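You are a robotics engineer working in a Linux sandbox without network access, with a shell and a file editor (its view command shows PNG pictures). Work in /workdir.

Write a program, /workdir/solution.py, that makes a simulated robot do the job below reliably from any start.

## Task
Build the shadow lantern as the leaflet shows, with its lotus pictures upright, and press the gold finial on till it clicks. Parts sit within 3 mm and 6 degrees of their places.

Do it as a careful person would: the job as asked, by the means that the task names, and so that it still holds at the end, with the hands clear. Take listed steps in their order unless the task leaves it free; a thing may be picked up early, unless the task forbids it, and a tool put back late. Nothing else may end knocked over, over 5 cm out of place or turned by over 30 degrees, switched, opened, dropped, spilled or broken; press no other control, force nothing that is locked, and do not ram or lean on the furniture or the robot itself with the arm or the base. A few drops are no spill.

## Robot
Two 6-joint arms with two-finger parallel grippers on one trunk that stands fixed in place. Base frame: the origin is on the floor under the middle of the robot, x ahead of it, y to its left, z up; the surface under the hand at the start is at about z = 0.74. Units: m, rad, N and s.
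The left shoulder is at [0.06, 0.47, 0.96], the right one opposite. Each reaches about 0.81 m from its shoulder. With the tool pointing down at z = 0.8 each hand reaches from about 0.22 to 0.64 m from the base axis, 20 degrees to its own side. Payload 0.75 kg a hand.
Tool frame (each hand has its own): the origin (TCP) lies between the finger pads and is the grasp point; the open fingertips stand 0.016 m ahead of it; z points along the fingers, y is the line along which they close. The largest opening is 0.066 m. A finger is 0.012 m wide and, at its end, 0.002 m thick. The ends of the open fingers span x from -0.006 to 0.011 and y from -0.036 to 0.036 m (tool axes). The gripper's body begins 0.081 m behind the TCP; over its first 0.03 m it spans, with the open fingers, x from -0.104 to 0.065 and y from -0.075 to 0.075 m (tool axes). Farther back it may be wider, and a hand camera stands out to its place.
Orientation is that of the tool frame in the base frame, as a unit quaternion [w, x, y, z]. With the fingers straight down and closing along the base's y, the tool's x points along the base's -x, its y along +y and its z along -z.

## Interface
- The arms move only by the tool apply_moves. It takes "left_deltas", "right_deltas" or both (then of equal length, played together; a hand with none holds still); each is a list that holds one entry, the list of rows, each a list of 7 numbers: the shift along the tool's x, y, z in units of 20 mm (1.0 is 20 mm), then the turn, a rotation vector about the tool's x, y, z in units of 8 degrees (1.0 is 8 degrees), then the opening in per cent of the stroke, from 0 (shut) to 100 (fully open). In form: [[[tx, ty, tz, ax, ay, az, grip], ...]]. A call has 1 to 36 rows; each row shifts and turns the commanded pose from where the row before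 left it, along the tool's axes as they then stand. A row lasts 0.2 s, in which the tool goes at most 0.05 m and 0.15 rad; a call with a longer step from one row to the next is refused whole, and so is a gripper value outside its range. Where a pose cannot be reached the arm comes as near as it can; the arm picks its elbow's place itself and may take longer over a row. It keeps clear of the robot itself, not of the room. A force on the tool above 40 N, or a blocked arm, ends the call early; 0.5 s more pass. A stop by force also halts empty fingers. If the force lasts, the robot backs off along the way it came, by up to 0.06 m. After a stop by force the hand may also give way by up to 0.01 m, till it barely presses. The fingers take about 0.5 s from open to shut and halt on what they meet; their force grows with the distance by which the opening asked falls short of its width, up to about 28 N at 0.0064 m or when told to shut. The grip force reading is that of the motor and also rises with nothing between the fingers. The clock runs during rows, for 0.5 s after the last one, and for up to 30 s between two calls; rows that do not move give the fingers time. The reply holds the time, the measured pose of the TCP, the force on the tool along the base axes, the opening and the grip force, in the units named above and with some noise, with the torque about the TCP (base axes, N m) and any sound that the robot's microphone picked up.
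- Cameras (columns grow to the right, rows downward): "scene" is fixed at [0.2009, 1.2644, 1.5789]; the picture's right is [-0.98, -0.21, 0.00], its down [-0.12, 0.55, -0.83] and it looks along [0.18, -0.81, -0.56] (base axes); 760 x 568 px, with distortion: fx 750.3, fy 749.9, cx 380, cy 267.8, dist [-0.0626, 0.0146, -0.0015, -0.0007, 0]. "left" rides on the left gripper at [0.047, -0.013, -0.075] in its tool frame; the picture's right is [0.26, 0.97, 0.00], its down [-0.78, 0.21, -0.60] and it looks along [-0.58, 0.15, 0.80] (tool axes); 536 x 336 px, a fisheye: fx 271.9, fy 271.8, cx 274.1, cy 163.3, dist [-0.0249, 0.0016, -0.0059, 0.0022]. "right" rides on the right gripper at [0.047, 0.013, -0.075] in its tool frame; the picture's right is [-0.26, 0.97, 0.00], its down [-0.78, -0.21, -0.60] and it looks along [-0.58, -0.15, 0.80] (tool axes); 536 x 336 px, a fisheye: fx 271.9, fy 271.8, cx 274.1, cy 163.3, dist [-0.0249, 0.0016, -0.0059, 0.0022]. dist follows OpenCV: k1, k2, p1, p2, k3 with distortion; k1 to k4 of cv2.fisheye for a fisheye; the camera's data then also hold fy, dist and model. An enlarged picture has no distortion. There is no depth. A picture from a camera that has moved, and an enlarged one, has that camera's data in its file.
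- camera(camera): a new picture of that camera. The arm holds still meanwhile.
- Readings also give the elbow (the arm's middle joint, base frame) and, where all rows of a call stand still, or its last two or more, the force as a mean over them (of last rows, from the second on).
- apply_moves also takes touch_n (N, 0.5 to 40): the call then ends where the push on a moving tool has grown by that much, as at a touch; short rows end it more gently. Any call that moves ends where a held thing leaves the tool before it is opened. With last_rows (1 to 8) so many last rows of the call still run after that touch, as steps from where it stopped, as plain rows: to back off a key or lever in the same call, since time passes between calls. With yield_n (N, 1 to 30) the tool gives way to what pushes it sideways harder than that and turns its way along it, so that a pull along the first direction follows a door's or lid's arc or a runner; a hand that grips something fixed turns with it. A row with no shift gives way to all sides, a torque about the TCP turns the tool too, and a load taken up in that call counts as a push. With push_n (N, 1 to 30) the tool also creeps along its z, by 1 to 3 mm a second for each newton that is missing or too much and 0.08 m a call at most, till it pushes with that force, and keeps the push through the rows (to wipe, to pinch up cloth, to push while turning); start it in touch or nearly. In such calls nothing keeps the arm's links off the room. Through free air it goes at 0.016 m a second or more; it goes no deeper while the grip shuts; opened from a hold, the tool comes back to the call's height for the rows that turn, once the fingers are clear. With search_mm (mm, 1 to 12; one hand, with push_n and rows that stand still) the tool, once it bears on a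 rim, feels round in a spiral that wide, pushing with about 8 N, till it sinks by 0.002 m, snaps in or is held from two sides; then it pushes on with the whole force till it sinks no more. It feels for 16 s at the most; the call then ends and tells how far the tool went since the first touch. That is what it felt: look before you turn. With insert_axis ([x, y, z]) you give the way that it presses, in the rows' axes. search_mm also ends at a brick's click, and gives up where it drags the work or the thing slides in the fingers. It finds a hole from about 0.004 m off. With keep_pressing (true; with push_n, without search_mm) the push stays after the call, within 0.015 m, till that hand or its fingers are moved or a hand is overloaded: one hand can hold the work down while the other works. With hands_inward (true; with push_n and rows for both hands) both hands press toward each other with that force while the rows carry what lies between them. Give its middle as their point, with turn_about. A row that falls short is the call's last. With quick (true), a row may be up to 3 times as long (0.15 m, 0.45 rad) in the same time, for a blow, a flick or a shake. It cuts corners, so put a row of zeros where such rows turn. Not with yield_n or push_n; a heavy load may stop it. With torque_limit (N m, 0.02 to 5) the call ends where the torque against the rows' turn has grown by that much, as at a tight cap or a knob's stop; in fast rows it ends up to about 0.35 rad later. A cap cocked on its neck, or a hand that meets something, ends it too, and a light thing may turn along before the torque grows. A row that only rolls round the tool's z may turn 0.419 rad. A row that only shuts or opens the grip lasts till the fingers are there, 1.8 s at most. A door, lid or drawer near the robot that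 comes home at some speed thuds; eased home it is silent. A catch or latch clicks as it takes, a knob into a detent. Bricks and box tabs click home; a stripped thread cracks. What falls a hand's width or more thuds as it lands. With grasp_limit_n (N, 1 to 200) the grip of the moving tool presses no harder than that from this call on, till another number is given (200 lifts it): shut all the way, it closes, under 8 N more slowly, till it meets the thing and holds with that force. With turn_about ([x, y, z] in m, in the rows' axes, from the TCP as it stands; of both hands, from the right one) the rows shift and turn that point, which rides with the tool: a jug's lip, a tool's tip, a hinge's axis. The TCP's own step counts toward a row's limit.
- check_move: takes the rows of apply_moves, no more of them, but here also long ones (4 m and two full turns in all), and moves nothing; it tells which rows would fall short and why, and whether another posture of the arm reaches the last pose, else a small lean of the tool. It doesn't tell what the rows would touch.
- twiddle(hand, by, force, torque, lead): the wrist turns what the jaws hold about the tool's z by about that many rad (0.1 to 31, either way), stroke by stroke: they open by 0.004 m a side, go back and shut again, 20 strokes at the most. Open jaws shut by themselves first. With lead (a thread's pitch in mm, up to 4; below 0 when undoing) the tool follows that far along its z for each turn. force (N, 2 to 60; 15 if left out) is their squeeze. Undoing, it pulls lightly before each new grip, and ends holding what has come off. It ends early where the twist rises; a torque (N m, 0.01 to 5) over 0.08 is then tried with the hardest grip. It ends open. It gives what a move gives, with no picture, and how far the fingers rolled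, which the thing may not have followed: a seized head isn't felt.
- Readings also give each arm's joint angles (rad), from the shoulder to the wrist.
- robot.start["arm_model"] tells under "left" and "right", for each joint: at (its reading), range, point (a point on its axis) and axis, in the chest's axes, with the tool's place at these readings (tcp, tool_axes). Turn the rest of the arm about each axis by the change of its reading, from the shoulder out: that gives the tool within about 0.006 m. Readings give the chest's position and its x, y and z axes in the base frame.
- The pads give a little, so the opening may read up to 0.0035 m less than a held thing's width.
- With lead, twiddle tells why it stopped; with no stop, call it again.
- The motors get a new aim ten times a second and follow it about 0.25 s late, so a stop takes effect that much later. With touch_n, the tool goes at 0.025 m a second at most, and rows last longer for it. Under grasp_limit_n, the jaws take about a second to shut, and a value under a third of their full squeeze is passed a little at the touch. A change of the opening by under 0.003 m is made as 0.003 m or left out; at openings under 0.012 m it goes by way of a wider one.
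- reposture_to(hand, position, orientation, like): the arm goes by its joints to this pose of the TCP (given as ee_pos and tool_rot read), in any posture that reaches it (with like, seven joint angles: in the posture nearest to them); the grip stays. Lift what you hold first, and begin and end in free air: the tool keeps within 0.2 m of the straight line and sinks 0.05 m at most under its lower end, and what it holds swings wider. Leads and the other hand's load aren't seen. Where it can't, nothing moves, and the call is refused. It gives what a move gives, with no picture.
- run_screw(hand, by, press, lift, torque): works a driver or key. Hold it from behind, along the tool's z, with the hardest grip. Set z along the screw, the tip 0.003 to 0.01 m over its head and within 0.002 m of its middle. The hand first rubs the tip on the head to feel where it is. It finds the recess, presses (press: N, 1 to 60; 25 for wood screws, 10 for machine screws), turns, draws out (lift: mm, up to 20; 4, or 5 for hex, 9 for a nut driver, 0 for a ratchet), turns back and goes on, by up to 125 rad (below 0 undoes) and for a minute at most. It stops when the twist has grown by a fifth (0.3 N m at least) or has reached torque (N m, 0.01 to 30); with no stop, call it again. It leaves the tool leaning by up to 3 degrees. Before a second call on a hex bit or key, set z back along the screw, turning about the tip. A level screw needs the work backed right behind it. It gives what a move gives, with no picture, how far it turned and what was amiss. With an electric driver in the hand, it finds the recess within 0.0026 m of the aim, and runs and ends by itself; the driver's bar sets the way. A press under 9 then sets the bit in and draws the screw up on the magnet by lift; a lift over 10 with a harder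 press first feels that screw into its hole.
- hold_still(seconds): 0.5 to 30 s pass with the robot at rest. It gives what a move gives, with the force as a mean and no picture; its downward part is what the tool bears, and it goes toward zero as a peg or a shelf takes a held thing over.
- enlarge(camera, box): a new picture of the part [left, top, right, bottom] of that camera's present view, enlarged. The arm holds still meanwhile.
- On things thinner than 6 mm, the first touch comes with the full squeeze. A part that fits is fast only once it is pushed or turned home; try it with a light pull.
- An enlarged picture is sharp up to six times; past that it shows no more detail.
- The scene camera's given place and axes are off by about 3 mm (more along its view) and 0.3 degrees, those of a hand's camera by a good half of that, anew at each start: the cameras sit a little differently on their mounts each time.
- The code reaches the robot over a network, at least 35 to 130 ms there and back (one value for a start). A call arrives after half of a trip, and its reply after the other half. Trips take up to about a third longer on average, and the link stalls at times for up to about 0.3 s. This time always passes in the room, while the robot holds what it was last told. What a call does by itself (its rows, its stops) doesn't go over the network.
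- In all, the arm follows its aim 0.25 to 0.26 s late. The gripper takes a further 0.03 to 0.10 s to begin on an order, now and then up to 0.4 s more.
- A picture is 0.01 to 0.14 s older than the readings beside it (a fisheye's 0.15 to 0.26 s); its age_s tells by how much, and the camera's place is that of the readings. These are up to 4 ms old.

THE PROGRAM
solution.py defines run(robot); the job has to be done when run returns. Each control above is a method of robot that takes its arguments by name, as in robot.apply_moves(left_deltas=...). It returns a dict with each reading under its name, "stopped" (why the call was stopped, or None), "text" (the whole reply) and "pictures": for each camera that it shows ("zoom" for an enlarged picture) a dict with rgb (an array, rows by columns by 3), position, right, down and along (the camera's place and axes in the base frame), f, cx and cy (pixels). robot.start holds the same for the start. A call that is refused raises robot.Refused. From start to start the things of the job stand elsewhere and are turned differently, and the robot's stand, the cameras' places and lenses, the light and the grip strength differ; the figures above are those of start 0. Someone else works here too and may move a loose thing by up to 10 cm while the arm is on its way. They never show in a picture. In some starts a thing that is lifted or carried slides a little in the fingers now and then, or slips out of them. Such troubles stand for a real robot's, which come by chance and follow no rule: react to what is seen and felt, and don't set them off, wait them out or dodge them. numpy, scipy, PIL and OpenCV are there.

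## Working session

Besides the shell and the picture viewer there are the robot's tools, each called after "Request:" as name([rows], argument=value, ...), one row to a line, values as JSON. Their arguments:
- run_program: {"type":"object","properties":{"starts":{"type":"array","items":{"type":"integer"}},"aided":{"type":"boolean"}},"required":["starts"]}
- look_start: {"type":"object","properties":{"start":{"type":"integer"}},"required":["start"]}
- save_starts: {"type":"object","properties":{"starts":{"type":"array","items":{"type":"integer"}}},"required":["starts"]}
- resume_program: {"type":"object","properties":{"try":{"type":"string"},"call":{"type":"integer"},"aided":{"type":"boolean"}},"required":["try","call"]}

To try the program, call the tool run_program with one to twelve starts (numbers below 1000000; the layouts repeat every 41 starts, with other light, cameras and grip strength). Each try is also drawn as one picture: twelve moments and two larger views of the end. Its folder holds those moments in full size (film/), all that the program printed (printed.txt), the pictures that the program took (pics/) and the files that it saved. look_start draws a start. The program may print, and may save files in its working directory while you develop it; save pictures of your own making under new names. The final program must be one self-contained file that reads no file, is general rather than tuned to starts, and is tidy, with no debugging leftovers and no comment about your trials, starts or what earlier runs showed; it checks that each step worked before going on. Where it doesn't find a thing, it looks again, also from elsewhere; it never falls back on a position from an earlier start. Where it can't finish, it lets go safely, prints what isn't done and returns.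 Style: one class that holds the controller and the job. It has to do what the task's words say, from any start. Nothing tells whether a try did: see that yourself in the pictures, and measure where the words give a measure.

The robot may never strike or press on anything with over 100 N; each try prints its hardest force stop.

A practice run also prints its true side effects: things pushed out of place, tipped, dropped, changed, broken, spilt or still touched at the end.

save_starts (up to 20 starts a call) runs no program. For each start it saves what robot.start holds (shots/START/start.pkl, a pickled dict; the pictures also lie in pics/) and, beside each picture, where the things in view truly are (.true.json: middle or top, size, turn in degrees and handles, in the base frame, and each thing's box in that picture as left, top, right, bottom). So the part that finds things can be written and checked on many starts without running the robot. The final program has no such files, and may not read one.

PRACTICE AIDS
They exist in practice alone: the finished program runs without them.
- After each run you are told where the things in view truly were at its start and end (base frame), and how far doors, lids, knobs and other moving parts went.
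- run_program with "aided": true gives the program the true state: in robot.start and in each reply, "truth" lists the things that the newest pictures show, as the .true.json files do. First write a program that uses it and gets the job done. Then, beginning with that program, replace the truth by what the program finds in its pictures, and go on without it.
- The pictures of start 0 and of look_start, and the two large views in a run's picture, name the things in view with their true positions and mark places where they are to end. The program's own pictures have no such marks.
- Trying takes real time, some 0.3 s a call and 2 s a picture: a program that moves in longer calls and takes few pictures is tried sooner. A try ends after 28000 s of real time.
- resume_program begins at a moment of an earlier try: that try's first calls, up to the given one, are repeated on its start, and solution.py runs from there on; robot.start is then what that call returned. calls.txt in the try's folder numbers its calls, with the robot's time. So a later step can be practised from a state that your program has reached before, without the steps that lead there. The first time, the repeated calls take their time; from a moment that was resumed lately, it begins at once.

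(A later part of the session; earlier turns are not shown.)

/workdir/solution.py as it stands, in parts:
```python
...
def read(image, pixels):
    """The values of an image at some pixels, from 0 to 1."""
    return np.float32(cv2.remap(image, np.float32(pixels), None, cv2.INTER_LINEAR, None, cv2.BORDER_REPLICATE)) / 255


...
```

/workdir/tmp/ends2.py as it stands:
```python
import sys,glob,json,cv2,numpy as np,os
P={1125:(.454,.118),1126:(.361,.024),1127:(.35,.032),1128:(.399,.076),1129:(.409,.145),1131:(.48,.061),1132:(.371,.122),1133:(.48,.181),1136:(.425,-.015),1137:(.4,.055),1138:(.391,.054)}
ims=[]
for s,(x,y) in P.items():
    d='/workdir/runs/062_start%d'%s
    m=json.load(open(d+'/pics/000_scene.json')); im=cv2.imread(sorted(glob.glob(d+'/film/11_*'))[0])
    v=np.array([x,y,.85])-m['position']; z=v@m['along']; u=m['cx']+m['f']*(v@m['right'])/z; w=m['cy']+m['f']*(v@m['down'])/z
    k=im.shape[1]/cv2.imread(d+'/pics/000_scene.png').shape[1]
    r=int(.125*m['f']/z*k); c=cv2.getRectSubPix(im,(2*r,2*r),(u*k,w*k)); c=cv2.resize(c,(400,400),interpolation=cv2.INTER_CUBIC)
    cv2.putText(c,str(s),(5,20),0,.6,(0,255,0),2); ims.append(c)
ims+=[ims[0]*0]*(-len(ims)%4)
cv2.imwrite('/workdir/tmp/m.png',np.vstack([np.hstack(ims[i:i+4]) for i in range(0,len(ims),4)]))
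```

Request:
run_program(starts=[1148,1150,1151,1153,1154,1162,1181,1182,1184,1185,1186,1188])

```text
start 1148: the program ran to its end; ended at 1703 s after 795 calls; force stops 0; side effects: none; picture: runs/065_start1148/film.png
truly, at the start (base frame, m): lantern base middle [0.442, 0.119, 0.799], turned -97.0 degrees; lantern post middle [0.492, 0.477, 0.827], turned -92.0 degrees; lantern post middle [0.489, 0.417, 0.827], turned -92.0 degrees; lantern post middle [0.487, 0.357, 0.827], turned -92.0 degrees; lantern post middle [0.484, 0.297, 0.827], turned -92.0 degrees; lantern roof middle [0.329, 0.502, 0.776], turned -149.0 degrees; lotus panel middle [0.44, -0.057, 0.809], turned -89.0 degrees; lotus panel middle [0.443, -0.189, 0.809], turned -89.0 degrees; lotus panel middle [0.51, -0.056, 0.809], turned -89.0 degrees; lotus panel middle [0.513, -0.187, 0.809], turned -89.0 degrees; battery tea light middle [0.278, 0.11, 0.764], turned 93.0 degrees; battery tea light middle [0.279, -0.158, 0.773], turned -43.0 degrees; shadow drum middle [0.288, -0.009, 0.778], turned 61.0 degrees; lantern finial middle [0.566, 0.513, 0.751], turned 2.0 degrees; lantern panel board middle [0.398, -0.124, 0.753], turned -89.0 degrees; lantern post board middle [0.383, 0.392, 0.753], turned -92.0 degrees
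truly, at the end (base frame, m): lantern base middle [0.442, 0.119, 0.799], turned -97.0 degrees; lantern post middle [0.49, 0.058, 0.825], turned 173.0 degrees; lantern post middle [0.503, 0.167, 0.825], turned -97.0 degrees; lantern post middle [0.381, 0.071, 0.825], turned -97.0 degrees; lantern post middle [0.394, 0.18, 0.825], turned -97.0 degrees; lantern roof middle [0.441, 0.119, 0.914], turned 83.0 degrees; lotus panel middle [0.449, 0.173, 0.827], turned -7.0 degrees; lotus panel middle [0.496, 0.112, 0.827], turned -97.0 degrees; lotus panel middle [0.388, 0.124, 0.827], turned -97.0 degrees; lotus panel middle [0.436, 0.064, 0.827], turned 173.0 degrees; battery tea light middle [0.445, 0.146, 0.771], turned -153.0 degrees; battery tea light middle [0.438, 0.093, 0.771], turned -138.0 degrees; shadow drum middle [0.442, 0.119, 0.834], turned 85.0 degrees; lantern finial middle [0.441, 0.119, 0.949], turned 147.0 degrees; cake box leaflet middle [0.33, -0.701, 0.873], turned 0.0 degrees; lantern post board middle [0.383, 0.392, 0.753], turned -92.0 degrees
The lantern is built.

start 1150: the program ran to its end; ended at 1543 s after 745 calls; force stops 0; side effects: none; picture: runs/065_start1150/film.png
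truly, at the start (base frame, m): lantern base middle [0.447, 0.051, 0.799], turned -93.0 degrees; lantern post middle [0.499, 0.44, 0.827], turned -97.0 degrees; lantern post middle [0.491, 0.381, 0.827], turned -97.0 degrees; lantern post middle [0.484, 0.321, 0.827], turned -97.0 degrees; lantern post middle [0.476, 0.262, 0.827], turned -97.0 degrees; lantern roof middle [0.357, 0.494, 0.776], turned -96.0 degrees; lotus panel middle [0.428, -0.116, 0.809], turned -89.0 degrees; lotus panel middle [0.431, -0.248, 0.809], turned -89.0 degrees; lotus panel middle [0.498, -0.114, 0.809], turned -89.0 degrees; lotus panel middle [0.501, -0.246, 0.809], turned -89.0 degrees; battery tea light middle [0.36, -0.231, 0.773], turned 122.0 degrees; battery tea light middle [0.317, -0.007, 0.764], turned -158.0 degrees; shadow drum middle [0.669, -0.227, 0.768], turned -172.0 degrees; lantern finial middle [0.345, 0.241, 0.761], turned -50.0 degrees; lantern panel board middle [0.386, -0.183, 0.753], turned -89.0 degrees; lantern post board middle [0.383, 0.364, 0.753], turned -97.0 degrees
truly, at the end (base frame, m): lantern base middle [0.447, 0.051, 0.799], turned -93.0 degrees; lantern post middle [0.5, -0.007, 0.825], turned -3.0 degrees; lantern post middle [0.505, 0.103, 0.825], turned -93.0 degrees; lantern post middle [0.39, -0.001, 0.825], turned 178.0 degrees; lantern post middle [0.395, 0.109, 0.825], turned -93.0 degrees; lantern roof middle [0.447, 0.051, 0.914], turned 86.0 degrees; lotus panel middle [0.45, 0.106, 0.827], turned -3.0 degrees; lotus panel middle [0.502, 0.048, 0.827], turned -93.0 degrees; lotus panel middle [0.393, 0.054, 0.827], turned -93.0 degrees; lotus panel middle [0.444, -0.004, 0.827], turned 177.0 degrees; battery tea light middle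 [0.446, 0.024, 0.771], turned -172.0 degrees; battery tea light middle [0.449, 0.078, 0.771], turned -176.0 degrees; shadow drum middle [0.447, 0.051, 0.834], turned -134.0 degrees; lantern finial middle [0.447, 0.051, 0.949], turned 150.0 degrees; lantern post board middle [0.383, 0.364, 0.753], turned -97.0 degrees; cake box leaflet middle [0.33, -0.751, 0.873], turned 0.0 degrees
Trying again, since the tea light 1 has been moved.
The lantern is built.

start 1151: the program ran to its end; ended at 1659 s after 779 calls; force stops 0; side effects: none; picture: runs/065_start1151/film.png
truly, at the start (base frame, m): lantern base middle [0.397, 0.012, 0.799], turned -63.0 degrees; lantern post middle [0.45, 0.372, 0.827], turned -92.0 degrees; lantern post middle [0.448, 0.312, 0.827], turned -92.0 degrees; lantern post middle [0.446, 0.252, 0.827], turned -92.0 degrees; lantern post middle [0.444, 0.192, 0.827], turned -92.0 degrees; lantern roof middle [0.296, 0.409, 0.776], turned -92.0 degrees; lotus panel middle [0.394, -0.206, 0.809], turned -91.0 degrees; lotus panel middle [0.391, -0.338, 0.809], turned -91.0 degrees; lotus panel middle [0.464, -0.208, 0.809], turned -91.0 degrees; lotus panel middle [0.461, -0.34, 0.809], turned -91.0 degrees; battery tea light middle [0.284, -0.397, 0.773], turned 139.0 degrees; battery tea light middle [0.227, -0.004, 0.764], turned -51.0 degrees; shadow drum middle [0.523, -0.325, 0.773], turned 1.0 degrees; lantern finial middle [0.403, 0.22, 0.761], turned 45.0 degrees; lantern panel board middle [0.349, -0.271, 0.753], turned -91.0 degrees; lantern post board middle [0.342, 0.286, 0.753], turned -92.0 degrees
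truly, at the end (base frame, m): lantern base middle [0.395, 0.018, 0.799], turned -64.0 degrees; lantern post middle [0.469, -0.007, 0.825], turned -64.0 degrees; lantern post middle [0.42, 0.092, 0.825], turned -154.0 degrees; lantern post middle [0.37, -0.055, 0.825], turned -64.0 degrees; lantern post middle [0.322, 0.044, 0.825], turned -154.0 degrees; lantern roof middle [0.395, 0.017, 0.914], turned 116.0 degrees; lotus panel middle [0.346, -0.006, 0.827], turned 116.0 degrees; lotus panel middle [0.444, 0.042, 0.827], turned -64.0 degrees; lotus panel middle [0.37, 0.068, 0.827], turned -154.0 degrees; lotus panel middle [0.419, -0.031, 0.827], turned -154.0 degrees; battery tea light middle [0.382, 0.042, 0.771], turned 58.0 degrees; lantern finial middle [0.394, 0.017, 0.949], turned -165.0 degrees; lantern post board middle [0.342, 0.286, 0.753], turned -92.0 degrees
The lantern is built.

start 1153: the program ran to its end; ended at 1515 s after 735 calls; force stops 0; side effects: none; picture: runs/065_start1153/film.png
truly, at the start (base frame, m): lantern base middle [0.385, 0.119, 0.799], turned -73.0 degrees; lantern post middle [0.426, 0.501, 0.827], turned -90.0 degrees; lantern post middle [0.426, 0.441, 0.827], turned -90.0 degrees; lantern post middle [0.427, 0.381, 0.827], turned -90.0 degrees; lantern post middle [0.427, 0.321, 0.827], turned -90.0 degrees; lantern roof middle [0.286, 0.474, 0.776], turned -61.0 degrees; lotus panel middle [0.393, -0.074, 0.809], turned -90.0 degrees; lotus panel middle [0.393, -0.206, 0.809], turned -90.0 degrees; lotus panel middle [0.463, -0.074, 0.809], turned -90.0 degrees; lotus panel middle [0.463, -0.206, 0.809], turned -90.0 degrees; battery tea light middle [0.208, 0.058, 0.764], turned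 -8.0 degrees; battery tea light middle [0.251, -0.257, 0.773], turned 45.0 degrees; shadow drum middle [0.335, -0.331, 0.768], turned 61.0 degrees; lantern finial middle [0.228, 0.222, 0.751], turned 95.0 degrees; shadow lantern leaflet middle [0.655, 0.152, 0.873], turned -89.0 degrees; lantern post board middle [0.321, 0.411, 0.753], turned -90.0 degrees
truly, at the end (base frame, m): lantern base middle [0.385, 0.119, 0.799], turned -73.0 degrees; lantern post middle [0.348, 0.05, 0.825], turned -163.0 degrees; lantern post middle [0.453, 0.082, 0.825], turned -163.0 degrees; lantern post middle [0.421, 0.188, 0.825], turned -163.0 degrees; lantern post middle [0.316, 0.155, 0.825], turned -163.0 degrees; lantern roof middle [0.385, 0.119, 0.914], turned -162.0 degrees; lotus panel middle [0.332, 0.102, 0.827], turned -73.0 degrees; lotus panel middle [0.401, 0.067, 0.827], turned -163.0 degrees; lotus panel middle [0.369, 0.171, 0.827], turned 17.0 degrees; lotus panel middle [0.437, 0.134, 0.827], turned -73.0 degrees; battery tea light middle [0.377, 0.144, 0.771], turned 100.0 degrees; battery tea light middle [0.393, 0.093, 0.771], turned -48.0 degrees; shadow drum middle [0.384, 0.119, 0.834], turned -71.0 degrees; lantern finial middle [0.385, 0.119, 0.949], turned 132.0 degrees; cake box leaflet middle [0.28, -0.701, 0.873], turned 0.0 degrees; lantern post board middle [0.321, 0.411, 0.753], turned -90.0 degrees
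The lantern is built.

start 1154: the program ran to its end; ended at 1555 s after 752 calls; force stops 0; side effects: none; picture: runs/065_start1154/film.png
truly, at the start (base frame, m): lantern base middle [0.397, 0.174, 0.799], turned -91.0 degrees; lantern post middle [0.501, 0.534, 0.827], turned -97.0 degrees; lantern post middle [0.494, 0.474, 0.827], turned -97.0 degrees; lantern post middle [0.487, 0.415, 0.827], turned -97.0 degrees; lantern post middle [0.479, 0.355, 0.827], turned -97.0 degrees; lantern roof middle [0.363, 0.565, 0.776], turned -92.0 degrees; lotus panel middle [0.443, -0.024, 0.809], turned -90.0 degrees; lotus panel middle [0.443, -0.156, 0.809], turned -90.0 degrees; lotus panel middle [0.513, -0.024, 0.809], turned -90.0 degrees; lotus panel middle [0.513, -0.156, 0.809], turned -90.0 degrees; battery tea light middle [0.338, -0.252, 0.764], turned 31.0 degrees; battery tea light middle [0.503, -0.25, 0.764], turned -6.0 degrees; shadow drum middle [0.254, 0.033, 0.774], turned 95.0 degrees; lantern finial middle [0.56, 0.485, 0.751], turned 84.0 degrees; lantern panel board middle [0.4, -0.09, 0.753], turned -90.0 degrees; lantern post board middle [0.386, 0.457, 0.753], turned -97.0 degrees
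truly, at the end (base frame, m): lantern base middle [0.397, 0.176, 0.799], turned -91.0 degrees; lantern post middle [0.343, 0.231, 0.825], turned -91.0 degrees; lantern post middle [0.341, 0.121, 0.825], turned 179.0 degrees; lantern post middle [0.451, 0.12, 0.825], turned -91.0 degrees; lantern post middle [0.453, 0.23, 0.825], turned -91.0 degrees; lantern roof middle [0.398, 0.176, 0.914], turned 179.0 degrees; lotus panel middle [0.398, 0.231, 0.827], turned -1.0 degrees; lotus panel middle [0.452, 0.175, 0.827], turned -91.0 degrees; lotus panel middle [0.342, 0.177, 0.827], turned -91.0 degrees; lotus panel middle [0.397, 0.121, 0.827], turned -1.0 degrees; battery tea light middle [0.396, 0.148, 0.771], turned -21.0 degrees; shadow drum middle [0.397, 0.175, 0.834], turned 93.0 degrees; lantern finial middle [0.398, 0.176, 0.949], turned 34.0 degrees; cake box leaflet middle [0.33, -0.651, 0.873], turned 0.0 degrees; lantern post board middle [0.386, 0.457, 0.753], turned -97.0 degrees
The lantern is built.

start 1162: the program ran to its end; ended at 1726 s after 823 calls; force stops 0; side effects: none; picture: runs/065_start1162/film.png
truly, at the start (base frame, m): lantern base middle [0.408, 0.057, 0.799], turned -88.0 degrees; lantern post middle [0.444, 0.391, 0.827], turned -93.0 degrees; lantern post middle [0.441, 0.331, 0.827], turned -93.0 degrees; lantern post middle [0.438, 0.271, 0.827], turned -93.0 degrees; lantern post middle [0.436, 0.211, 0.827], turned -93.0 degrees; lantern roof middle [0.294, 0.446, 0.776], turned -41.0 degrees; lotus panel middle [0.394, -0.173, 0.809], turned -96.0 degrees; lotus panel middle [0.379, -0.304, 0.809], turned -96.0 degrees; lotus panel middle [0.464, -0.18, 0.809], turned -96.0 degrees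; lotus panel middle [0.449, -0.312, 0.809], turned -96.0 degrees; battery tea light middle [0.221, 0.026, 0.764], turned -30.0 degrees; battery tea light middle [0.223, -0.37, 0.764], turned -20.0 degrees; shadow drum middle [0.22, -0.141, 0.778], turned -25.0 degrees; lantern finial middle [0.202, -0.055, 0.751], turned -149.0 degrees; lantern panel board middle [0.344, -0.233, 0.753], turned -96.0 degrees; lantern post board middle [0.335, 0.306, 0.753], turned -93.0 degrees
truly, at the end (base frame, m): lantern base middle [0.409, 0.057, 0.799], turned -88.0 degrees; lantern post middle [0.466, 0.004, 0.825], turned -88.0 degrees; lantern post middle [0.355, 0.0, 0.825], turned -178.0 degrees; lantern post middle [0.462, 0.114, 0.825], turned -88.0 degrees; lantern post middle [0.352, 0.11, 0.825], turned -178.0 degrees; lantern roof middle [0.409, 0.057, 0.914], turned 92.0 degrees; lotus panel middle [0.354, 0.054, 0.827], turned -88.0 degrees; lotus panel middle [0.411, 0.002, 0.827], turned 2.0 degrees; lotus panel middle [0.408, 0.111, 0.827], turned 2.0 degrees; lotus panel middle [0.463, 0.058, 0.827], turned -88.0 degrees; battery tea light middle [0.407, 0.084, 0.771], turned 58.0 degrees; battery tea light middle [0.41, 0.03, 0.771], turned -121.0 degrees; shadow drum middle [0.409, 0.057, 0.834], turned -132.0 degrees; lantern finial middle [0.409, 0.057, 0.949], turned 156.0 degrees; lantern post board middle [0.335, 0.306, 0.753], turned -93.0 degrees
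Trying again, since the left arm was halted: it has not followed its command.
The lantern is built.

start 1181: the program ran to its end; ended at 1728 s after 789 calls; force stops 0; side effects: none; picture: runs/065_start1181/film.png
truly, at the start (base frame, m): lantern base middle [0.403, 0.158, 0.799], turned -78.0 degrees; lantern post middle [0.496, 0.495, 0.827], turned -88.0 degrees; lantern post middle [0.498, 0.435, 0.827], turned -88.0 degrees; lantern post middle [0.499, 0.375, 0.827], turned -88.0 degrees; lantern post middle [0.501, 0.315, 0.827], turned -88.0 degrees; lantern roof middle [0.369, 0.448, 0.776], turned -50.0 degrees; lotus panel middle [0.429, -0.067, 0.809], turned -92.0 degrees; lotus panel middle [0.425, -0.199, 0.809], turned -92.0 degrees; lotus panel middle [0.499, -0.07, 0.809], turned -92.0 degrees; lotus panel middle [0.495, -0.202, 0.809], turned -92.0 degrees; battery tea light middle [0.581, -0.241, 0.764], turned -70.0 degrees; battery tea light middle [0.269, 0.063, 0.764], turned 51.0 degrees; shadow drum middle [0.25, -0.079, 0.778], turned 98.0 degrees; lantern finial middle [0.427, 0.311, 0.761], turned 116.0 degrees; lantern panel board middle [0.384, -0.132, 0.753], turned -92.0 degrees; lantern post board middle [0.394, 0.402, 0.753], turned -88.0 degrees
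truly, at the end (base frame, m): lantern base middle [0.402, 0.158, 0.799], turned -78.0 degrees; lantern post middle [0.468, 0.117, 0.825], turned -168.0 degrees; lantern post middle [0.36, 0.093, 0.825], turned -168.0 degrees; lantern post middle [0.445, 0.224, 0.825], turned -77.0 degrees; lantern post middle [0.337, 0.201, 0.825], turned -168.0 degrees; lantern roof middle [0.401, 0.159, 0.914], turned -78.0 degrees; lotus panel middle [0.348, 0.147, 0.827], turned -78.0 degrees; lotus panel middle [0.414, 0.105, 0.827], turned -167.0 degrees; lotus panel middle [0.391, 0.212, 0.827], turned 12.0 degrees; lotus panel middle [0.457, 0.171, 0.827], turned -78.0 degrees; battery tea light middle [0.397, 0.185, 0.771], turned 77.0 degrees; battery tea light middle [0.408, 0.132, 0.771], turned 67.0 degrees; shadow drum middle [0.402, 0.158, 0.834], turned 139.0 degrees; lantern finial middle [0.401, 0.159, 0.949], turned -100.0 degrees; cake box leaflet middle [0.33, -0.701, 0.873], turned 0.0 degrees; lantern post board middle [0.394, 0.402, 0.753], turned -88.0 degrees
The lantern is built.

start 1182: the program ran to its end; ended at 1640 s after 788 calls; force stops 0; side effects: none; picture: runs/065_start1182/film.png
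truly, at the start (base frame, m): lantern base middle [0.408, 0.195, 0.799], turned -79.0 degrees; lantern post middle [0.51, 0.528, 0.827], turned -96.0 degrees; lantern post middle [0.503, 0.468, 0.827], turned -96.0 degrees; lantern post middle [0.497, 0.409, 0.827], turned -96.0 degrees; lantern post middle [0.491, 0.349, 0.827], turned -96.0 degrees; lantern roof middle [0.332, 0.413, 0.776], turned 2.0 degrees; lotus panel middle [0.446, -0.017, 0.809], turned -90.0 degrees; lotus panel middle [0.447, -0.149, 0.809], turned -90.0 degrees; lotus panel middle [0.516, -0.016, 0.809], turned -90.0 degrees; lotus panel middle [0.517, -0.148, 0.809], turned -90.0 degrees; battery tea light middle [0.27, 0.086, 0.764], turned 148.0 degrees; battery tea light middle [0.556, -0.247, 0.764], turned 158.0 degrees; shadow drum middle [0.357, -0.131, 0.778], turned 135.0 degrees; lantern finial middle [0.537, 0.262, 0.751], turned 102.0 degrees; lantern panel board middle [0.403, -0.083, 0.753], turned -90.0 degrees; lantern post board middle [0.396, 0.449, 0.753], turned -96.0 degrees
truly, at the end (base frame, m): lantern base middle [0.408, 0.194, 0.799], turned -79.0 degrees; lantern post middle [0.343, 0.237, 0.825], turned -169.0 degrees; lantern post middle [0.364, 0.129, 0.825], turned -169.0 degrees; lantern post middle [0.472, 0.151, 0.825], turned -169.0 degrees; lantern post middle [0.451, 0.259, 0.825], turned -79.0 degrees; lantern roof middle [0.408, 0.193, 0.914], turned 11.0 degrees; lotus panel middle [0.353, 0.183, 0.827], turned -79.0 degrees; lotus panel middle [0.418, 0.14, 0.827], turned 11.0 degrees; lotus panel middle [0.397, 0.248, 0.827], turned 11.0 degrees; lotus panel middle [0.461, 0.205, 0.827], turned -79.0 degrees; battery tea light middle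 [0.413, 0.168, 0.771], turned 160.0 degrees; shadow drum middle [0.408, 0.194, 0.834], turned -155.0 degrees; lantern finial middle [0.408, 0.193, 0.949], turned 135.0 degrees; cake box leaflet middle [0.33, -0.651, 0.873], turned 0.0 degrees; lantern post board middle [0.396, 0.449, 0.753], turned -96.0 degrees
The lantern is built.

start 1184: the program ran to its end; ended at 1512 s after 725 calls; force stops 0; side effects: none; picture: runs/065_start1184/film.png
truly, at the start (base frame, m): lantern base middle [0.422, -0.006, 0.799], turned -88.0 degrees; lantern post middle [0.501, 0.325, 0.827], turned -92.0 degrees; lantern post middle [0.499, 0.265, 0.827], turned -92.0 degrees; lantern post middle [0.497, 0.205, 0.827], turned -92.0 degrees; lantern post middle [0.495, 0.145, 0.827], turned -92.0 degrees; lantern roof middle [0.306, 0.366, 0.776], turned 4.0 degrees; lotus panel middle [0.441, -0.194, 0.809], turned -88.0 degrees; lotus panel middle [0.446, -0.326, 0.809], turned -88.0 degrees; lotus panel middle [0.511, -0.191, 0.809], turned -88.0 degrees; lotus panel middle [0.516, -0.323, 0.809], turned -88.0 degrees; battery tea light middle [0.307, -0.432, 0.755], turned 178.0 degrees; battery tea light middle [0.373, -0.334, 0.773], turned 28.0 degrees; shadow drum middle [0.263, -0.3, 0.778], turned -94.0 degrees; lantern finial middle [0.282, 0.25, 0.761], turned 118.0 degrees; lantern panel board middle [0.4, -0.261, 0.753], turned -88.0 degrees; lantern post board middle [0.393, 0.238, 0.753], turned -92.0 degrees
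truly, at the end (base frame, m): lantern base middle [0.42, -0.006, 0.799], turned -88.0 degrees; lantern post middle [0.477, -0.059, 0.825], turned -88.0 degrees; lantern post middle [0.473, 0.051, 0.825], turned -178.0 degrees; lantern post middle [0.363, 0.046, 0.825], turned -178.0 degrees; lantern post middle [0.368, -0.064, 0.825], turned -178.0 degrees; lantern roof middle [0.419, -0.005, 0.914], turned 92.0 degrees; lotus panel middle [0.365, -0.008, 0.827], turned -88.0 degrees; lotus panel middle [0.475, -0.004, 0.827], turned -88.0 degrees; lotus panel middle [0.422, -0.061, 0.827], turned -178.0 degrees; battery tea light middle [0.421, -0.033, 0.771], turned 5.0 degrees; battery tea light middle [0.42, 0.022, 0.771], turned 150.0 degrees; shadow drum middle [0.42, -0.006, 0.834], turned 135.0 degrees; lantern finial middle [0.419, -0.005, 0.949], turned 53.0 degrees
The lantern is built.

start 1185: the program ran to its end; ended at 1875 s after 868 calls; force stops 0; side effects: none; picture: runs/065_start1185/film.png
truly, at the start (base frame, m): lantern base middle [0.497, 0.061, 0.799], turned -65.0 degrees; lantern post middle [0.551, 0.426, 0.827], turned -87.0 degrees; lantern post middle [0.554, 0.366, 0.827], turned -87.0 degrees; lantern post middle [0.557, 0.306, 0.827], turned -87.0 degrees; lantern post middle [0.56, 0.246, 0.827], turned -87.0 degrees; lantern roof middle [0.379, 0.384, 0.776], turned 152.0 degrees; lotus panel middle [0.494, -0.211, 0.809], turned -94.0 degrees; lotus panel middle [0.483, -0.343, 0.809], turned -94.0 degrees; lotus panel middle [0.563, -0.217, 0.809], turned -94.0 degrees; lotus panel middle [0.553, -0.349, 0.809], turned -94.0 degrees; battery tea light middle [0.451, -0.423, 0.764], turned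 -14.0 degrees; battery tea light middle [0.317, -0.429, 0.755], turned 172.0 degrees; shadow drum middle [0.378, -0.146, 0.778], turned 161.0 degrees; lantern finial middle [0.3, 0.031, 0.751], turned -166.0 degrees; lantern panel board middle [0.446, -0.274, 0.753], turned -94.0 degrees
truly, at the end (base frame, m): lantern base middle [0.496, 0.06, 0.799], turned -65.0 degrees; lantern post middle [0.569, 0.034, 0.825], turned -65.0 degrees; lantern post middle [0.469, -0.013, 0.826], turned -65.0 degrees; lantern post middle [0.522, 0.133, 0.825], turned -155.0 degrees; lantern post middle [0.423, 0.086, 0.826], turned -155.0 degrees; lantern roof middle [0.496, 0.059, 0.915], turned 26.0 degrees; lotus panel middle [0.519, 0.01, 0.827], turned -155.0 degrees; lotus panel middle [0.447, 0.036, 0.827], turned -65.0 degrees; lantern finial middle [0.496, 0.059, 0.949], turned 134.0 degrees
Trying again, since the right arm has no free way.
The lantern is built.

start 1186: the program ran to its end; ended at 1836 s after 893 calls; force stops 0; side effects: none; picture: runs/065_start1186/film.png
truly, at the start (base frame, m): lantern base middle [0.423, 0.148, 0.799], turned -97.0 degrees; lantern post middle [0.487, 0.496, 0.827], turned -93.0 degrees; lantern post middle [0.484, 0.436, 0.827], turned -93.0 degrees; lantern post middle [0.481, 0.376, 0.827], turned -93.0 degrees; lantern post middle [0.478, 0.316, 0.827], turned -93.0 degrees; lantern roof middle [0.382, 0.528, 0.776], turned 170.0 degrees; lotus panel middle [0.431, -0.046, 0.809], turned -85.0 degrees; lotus panel middle [0.443, -0.177, 0.809], turned -85.0 degrees; lotus panel middle [0.501, -0.039, 0.809], turned -85.0 degrees; lotus panel middle [0.513, -0.171, 0.809], turned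 -85.0 degrees; battery tea light middle [0.41, -0.207, 0.773], turned -21.0 degrees; battery tea light middle [0.276, -0.167, 0.773], turned 44.0 degrees; shadow drum middle [0.4, -0.348, 0.768], turned 103.0 degrees; lantern finial middle [0.249, 0.311, 0.761], turned 68.0 degrees; lantern panel board middle [0.394, -0.116, 0.753], turned -85.0 degrees; lantern post board middle [0.377, 0.411, 0.753], turned -93.0 degrees
truly, at the end (base frame, m): lantern base middle [0.423, 0.148, 0.799], turned -97.0 degrees; lantern post middle [0.484, 0.197, 0.825], turned -96.0 degrees; lantern post middle [0.471, 0.088, 0.825], turned -96.0 degrees; lantern post middle [0.362, 0.1, 0.825], turned -96.0 degrees; lantern post middle [0.374, 0.21, 0.825], turned -96.0 degrees; lantern roof middle [0.424, 0.149, 0.914], turned 84.0 degrees; lotus panel middle [0.43, 0.203, 0.827], turned -6.0 degrees; lotus panel middle [0.478, 0.143, 0.827], turned -96.0 degrees; lotus panel middle [0.368, 0.154, 0.827], turned -96.0 degrees; lotus panel middle [0.417, 0.094, 0.827], turned -6.0 degrees; battery tea light middle [0.426, 0.175, 0.771], turned -156.0 degrees; battery tea light middle [0.421, 0.122, 0.771], turned 155.0 degrees; shadow drum middle [0.423, 0.149, 0.834], turned 20.0 degrees; lantern finial middle [0.424, 0.149, 0.949], turned -168.0 degrees; cake box leaflet middle [0.33, -0.701, 0.873], turned 0.0 degrees; lantern post board middle [0.377, 0.411, 0.753], turned -93.0 degrees
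The lantern is built.

start 1188: the program ran to its end; ended at 1549 s after 727 calls; force stops 0; side effects: none; picture: runs/065_start1188/film.png
truly, at the start (base frame, m): lantern base middle [0.372, -0.021, 0.799], turned -83.0 degrees; lantern post middle [0.432, 0.331, 0.827], turned -92.0 degrees; lantern post middle [0.43, 0.271, 0.827], turned -92.0 degrees; lantern post middle [0.429, 0.211, 0.827], turned -92.0 degrees; lantern post middle [0.427, 0.151, 0.827], turned -92.0 degrees; lantern roof middle [0.308, 0.299, 0.776], turned -36.0 degrees; lotus panel middle [0.391, -0.202, 0.809], turned -88.0 degrees; lotus panel middle [0.397, -0.334, 0.809], turned -88.0 degrees; lotus panel middle [0.461, -0.199, 0.809], turned -88.0 degrees; lotus panel middle [0.467, -0.331, 0.809], turned -88.0 degrees; battery tea light middle [0.248, -0.106, 0.755], turned -174.0 degrees; battery tea light middle [0.231, -0.379, 0.773], turned -35.0 degrees; shadow drum middle [0.247, -0.243, 0.778], turned -154.0 degrees; lantern finial middle [0.53, 0.354, 0.751], turned -97.0 degrees; lantern panel board middle [0.351, -0.27, 0.753], turned -88.0 degrees; lantern post board middle [0.325, 0.244, 0.753], turned -92.0 degrees
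truly, at the end (base frame, m): lantern base middle [0.375, -0.019, 0.799], turned -83.0 degrees; lantern post middle [0.422, 0.042, 0.825], turned -173.0 degrees; lantern post middle [0.436, -0.068, 0.825], turned 97.0 degrees; lantern post middle [0.313, 0.028, 0.825], turned -173.0 degrees; lantern post middle [0.327, -0.081, 0.825], turned -173.0 degrees; lantern roof middle [0.375, -0.02, 0.915], turned -173.0 degrees; lotus panel middle [0.368, 0.035, 0.827], turned -173.0 degrees; lotus panel middle [0.43, -0.013, 0.827], turned 97.0 degrees; lotus panel middle [0.382, -0.075, 0.827], turned -173.0 degrees; lotus panel middle [0.32, -0.027, 0.827], turned -83.0 degrees; battery tea light middle [0.378, -0.046, 0.771], turned 96.0 degrees; shadow drum middle [0.375, -0.02, 0.834], turned -146.0 degrees; lantern finial middle [0.375, -0.02, 0.949], turned 26.0 degrees
The lantern is built.
```

```bash
cd /workdir/tmp; python3 - <<'EOF'
s=open('ends2.py').read()
import re
s=re.sub(r'P=\{.*\}','P={1148:(.442,.119),1150:(.447,.051),1151:(.395,.018),1153:(.385,.119),1154:(.397,.176),1162:(.409,.057),1181:(.402,.158),1182:(.408,.194),1184:(.42,-.006),1185:(.496,.06),1186:(.423,.148),1188:(.375,-.019)}',s).replace('062_','065_').replace('[x,y,.85]','[x,y,.87]').replace('.125*','.14*')
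open('ends2.py','w').write(s)
EOF
python3 ends2.py; cd ..; for s in 1150 1162 1185; do cat runs/065_start$s/printed.txt; grep -n reposture runs/065_start$s/calls.txt; done; cmp solution.py backup/065/solution.py && echo same
```

```text
Trying again, since the tea light 1 has been moved.
The lantern is built.
1:1 0.8 s reposture_to
2:2 1.6 s reposture_to
Trying again, since the left arm was halted: it has not followed its command.
The lantern is built.
1:1 1.3 s reposture_to
2:2 2.1 s reposture_to
224:224 487.9 s reposture_to
Trying again, since the right arm has no free way.
The lantern is built.
1:1 0.9 s reposture_to
2:2 1.8 s reposture_to
same
```

View /workdir/tmp/m.png

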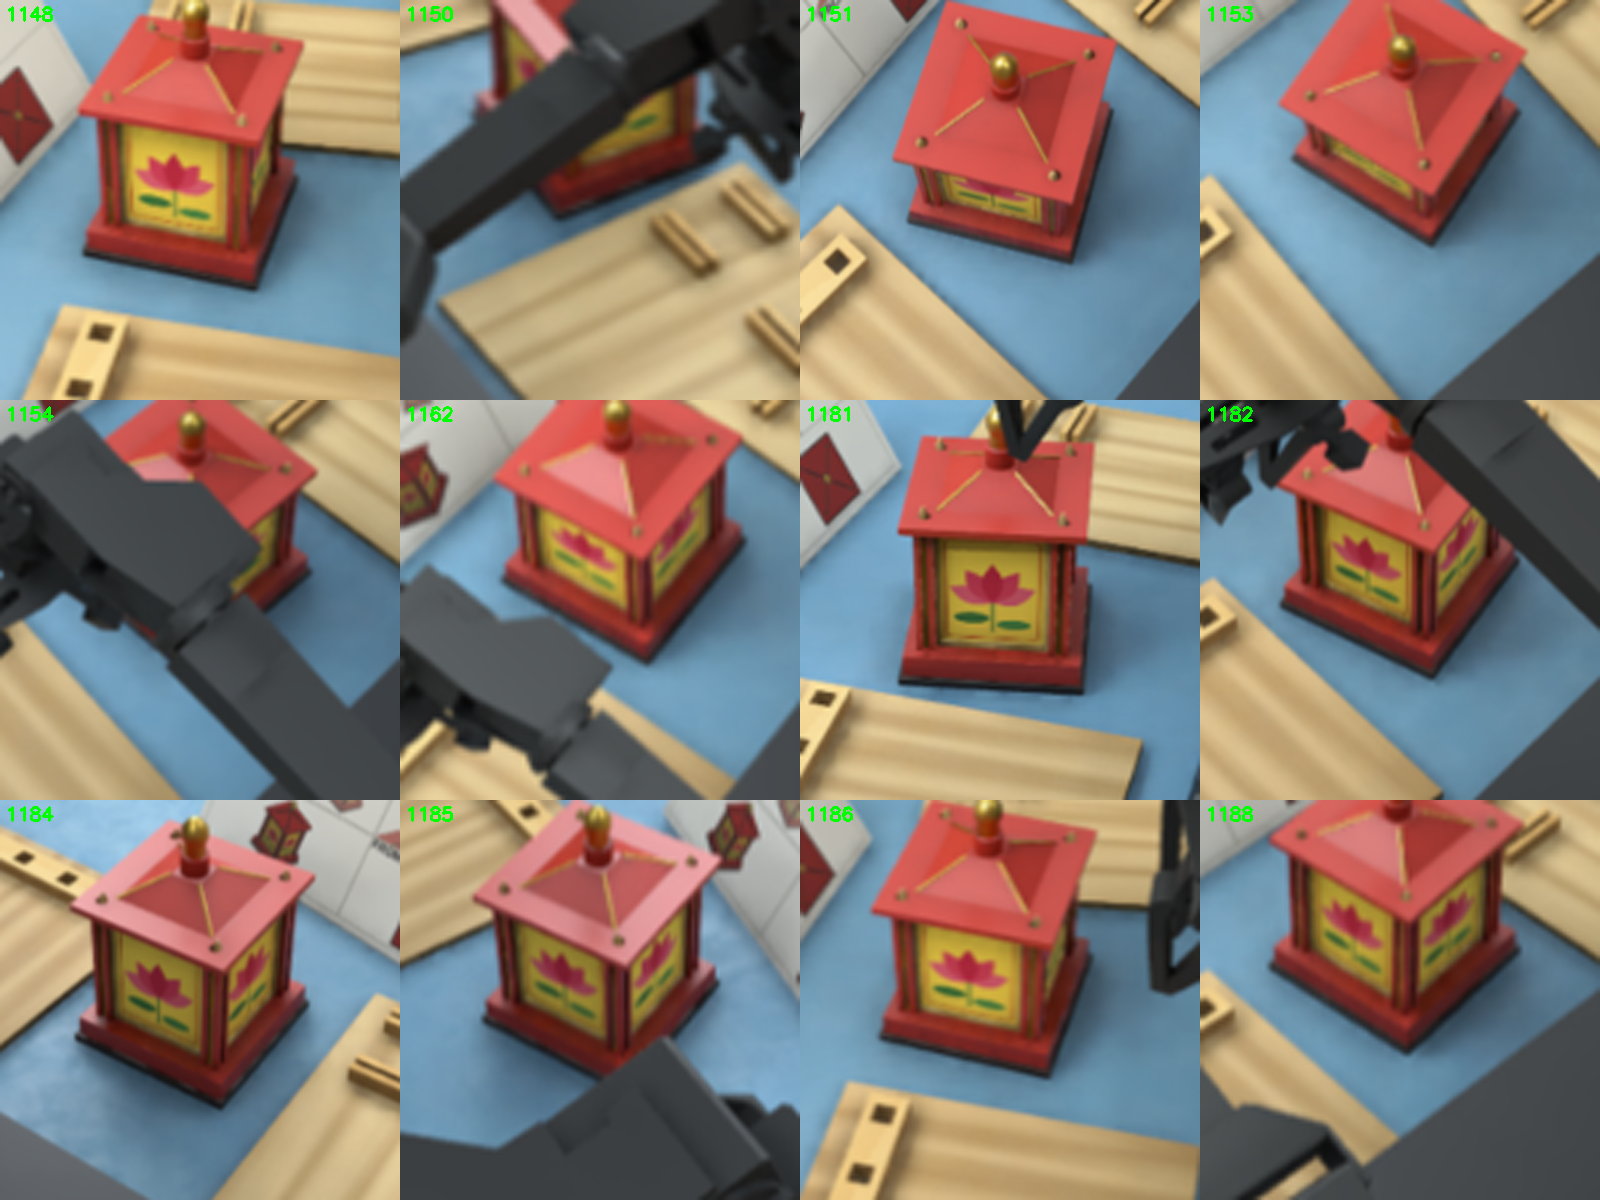

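```bash
cd /workdir; cmp solution.py backup/065/solution.py && echo same_as_065; wc -l solution.py; python3 -c "import ast;t=ast.parse(open('solution.py').read());print([ (type(n).__name__, getattr(n,'name','')) for n in t.body if isinstance(n,(ast.ClassDef,ast.FunctionDef))])"; grep -n -i -E "open\(|truth|pickle|imwrite|\.save|start [0-9]|trial" solution.py | head; cd tmp; cat ends3.py; python3 ends3.py 065 1150,.447,.051 1153,.385,.119 1154,.397,.176; ls -la m.png
```

```text
same_as_065
1895 solution.py
[('FunctionDef', 'shift'), ('FunctionDef', 'turn'), ('FunctionDef', 'inverse'), ('FunctionDef', 'apply'), ('FunctionDef', 'nudged'), ('FunctionDef', 'difference'), ('FunctionDef', 'length'), ('FunctionDef', 'ramp'), ('FunctionDef', 'disc'), ('FunctionDef', 'block'), ('FunctionDef', 'circle'), ('FunctionDef', 'lathe'), ('FunctionDef', 'square'), ('FunctionDef', 'solid'), ('FunctionDef', 'bounded'), ('FunctionDef', 'rim'), ('FunctionDef', 'model'), ('FunctionDef', 'body'), ('FunctionDef', 'world'), ('FunctionDef', 'rides_on'), ('FunctionDef', 'attach'), ('FunctionDef', 'fingers'), ('FunctionDef', 'gripper'), ('FunctionDef', 'outside'), ('FunctionDef', 'distance'), ('FunctionDef', 'clearance'), ('FunctionDef', 'hidden'), ('FunctionDef', 'links'), ('FunctionDef', 'forward'), ('FunctionDef', 'solve'), ('FunctionDef', 'strain'), ('FunctionDef', 'sag'), ('FunctionDef', 'yielding'), ('FunctionDef', 'between'), ('FunctionDef', 'rows_needed'), ('FunctionDef', 'paced'), ('FunctionDef', 'colour_maps'), ('FunctionDef', 'white_balance'), ('FunctionDef', 'make_view'), ('FunctionDef', 'project'), ('FunctionDef', 'in_picture'), ('FunctionDef', 'read'), ('FunctionDef', 'edge_points'), ('FunctionDef', 'match'), ('FunctionDef', 'matches'), ('FunctionDef', 'fit'), ('FunctionDef', 'agreement'),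 ('FunctionDef', 'seek'), ('FunctionDef', 'patches'), ('FunctionDef', 'spread'), ('FunctionDef', 'yawed'), ('FunctionDef', 'leaning'), ('FunctionDef', 'around'), ('FunctionDef', 'middle'), ('FunctionDef', 'outline'), ('FunctionDef', 'make_arm'), ('FunctionDef', 'corrected'), ('FunctionDef', 'make_pose'), ('FunctionDef', 'row_to'), ('FunctionDef', 'leeway'), ('FunctionDef', 'lens_pixels'), ('FunctionDef', 'cut_off'), ('FunctionDef', 'in_band'), ('FunctionDef', 'directions'), ('FunctionDef', 'novelty'), ('FunctionDef', 'showing'), ('FunctionDef', 'evidence'), ('FunctionDef', 'greenness'), ('FunctionDef', 'turn_over_if_wrong'), ('FunctionDef', 'resting'), ('FunctionDef', 'stances'), ('FunctionDef', 'turns'), ('FunctionDef', 'grasps'), ('FunctionDef', 'refined'), ('FunctionDef', 'brim_grasps'), ('FunctionDef', 'span'), ('FunctionDef', 'opening'), ('FunctionDef', 'clear_of'), ('FunctionDef', 'above'), ('FunctionDef', 'headroom'), ('FunctionDef', 'make_seat'), ('FunctionDef', 'make_kind'), ('ClassDef', 'LanternBuilder'), ('FunctionDef', 'run')]
1177:        trial, results = body("trial", BASE), []
1185:            score = self.locate([view], [trial], poses, doubt, spread(30, 30, 5, 5), 3)
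1186:            results.append((score, inverse(view.pose) @ trial.pose))
import sys,glob,json,cv2,numpy as np,os
run=sys.argv[1]; ims=[]
for a in sys.argv[2:]:
    s,x,y=a.split(','); x,y=float(x),float(y); d='/workdir/runs/%s_start%s'%(run,s)
    fs=sorted(glob.glob(d+'/pics/*_zoom.png'),key=lambda f:int(os.path.basename(f).split('_')[0])); c=[]
    for f in fs[-90:]:
        m=json.load(open(f[:-3]+'json')); im=cv2.imread(f); v=np.array([x,y,.83])-m['position']; z=v@m['along']
        u=m['cx']+m['f']*(v@m['right'])/z; w=m['cy']+m['f']*(v@m['down'])/z
        if not(z>0 and 0<u<im.shape[1] and 0<w<im.shape[0]): continue
        up=np.array([x,y,.88])-m['position']; z2=up@m['along']; du=m['cx']+m['f']*(up@m['right'])/z2-u; dw=m['cy']+m['f']*(up@m['down'])/z2-w
        k=400/(.24*m['f']/z); M=cv2.getRotationMatrix2D((u,w),np.degrees(np.arctan2(du,-dw)),k); M[:,2]+=[200-u,200-w]
        o=cv2.warpAffine(im,M,(400,400)); h=cv2.cvtColor(o,cv2.COLOR_BGR2HSV)[100:300,100:300]
        sc=((h[...,0]>18)&(h[...,0]<35)&(h[...,1]>130)).mean()
        cv2.putText(o,s+' '+os.path.basename(f)[:3],(5,20),0,.6,(0,255,0),2); c.append((sc,np.arctan2(v[1],v[0]),o))
    out=[]
    for sc,az,o in sorted(c,key=lambda t:-t[0]):
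        if all(abs(np.angle(np.exp(1j*(az-b))))>.3 for b,_ in out): out.append((az,o))
    r=[o for _,o in out[:4]]; ims+=r+[r[0]*0]*(4-len(r))
cv2.imwrite('/workdir/tmp/m.png',np.vstack([np.hstack(ims[i:i+4]) for i in range(0,len(ims),4)]))
-rw-r--r-- 1 agent agent 2622725 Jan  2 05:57 m.png
```

View /workdir/tmp/m.png

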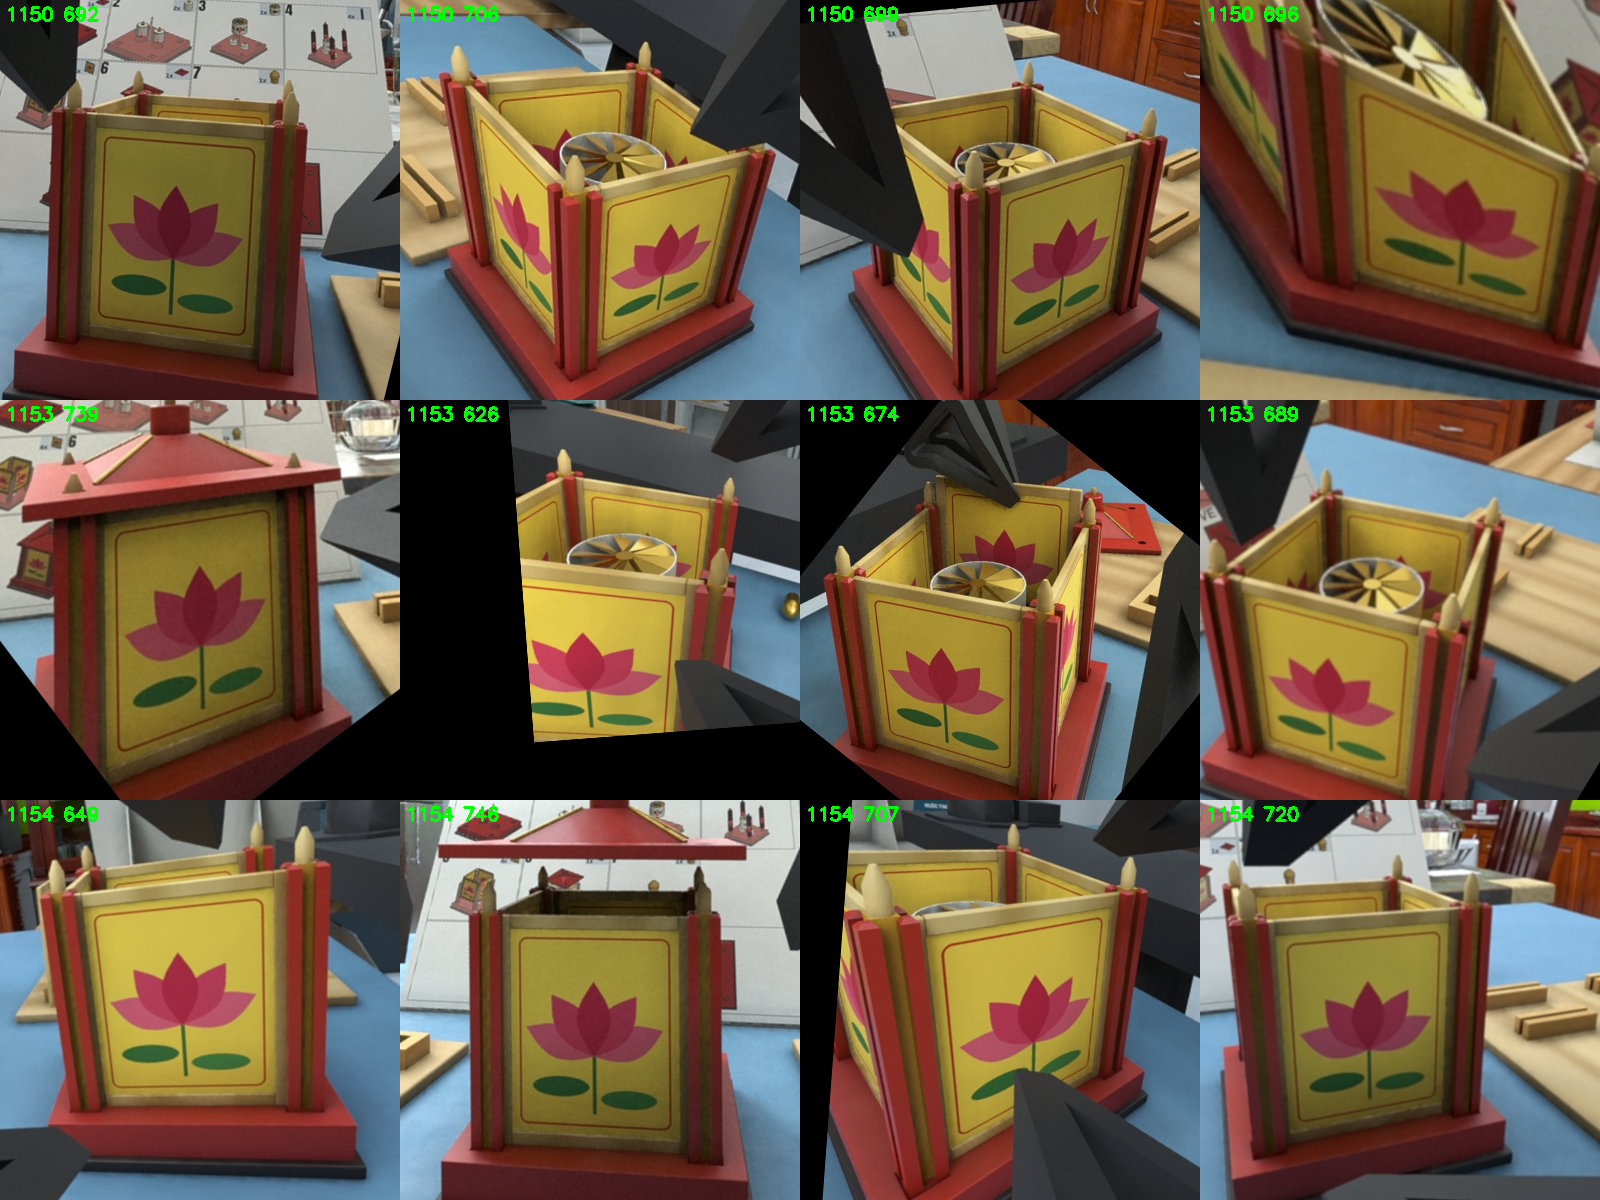

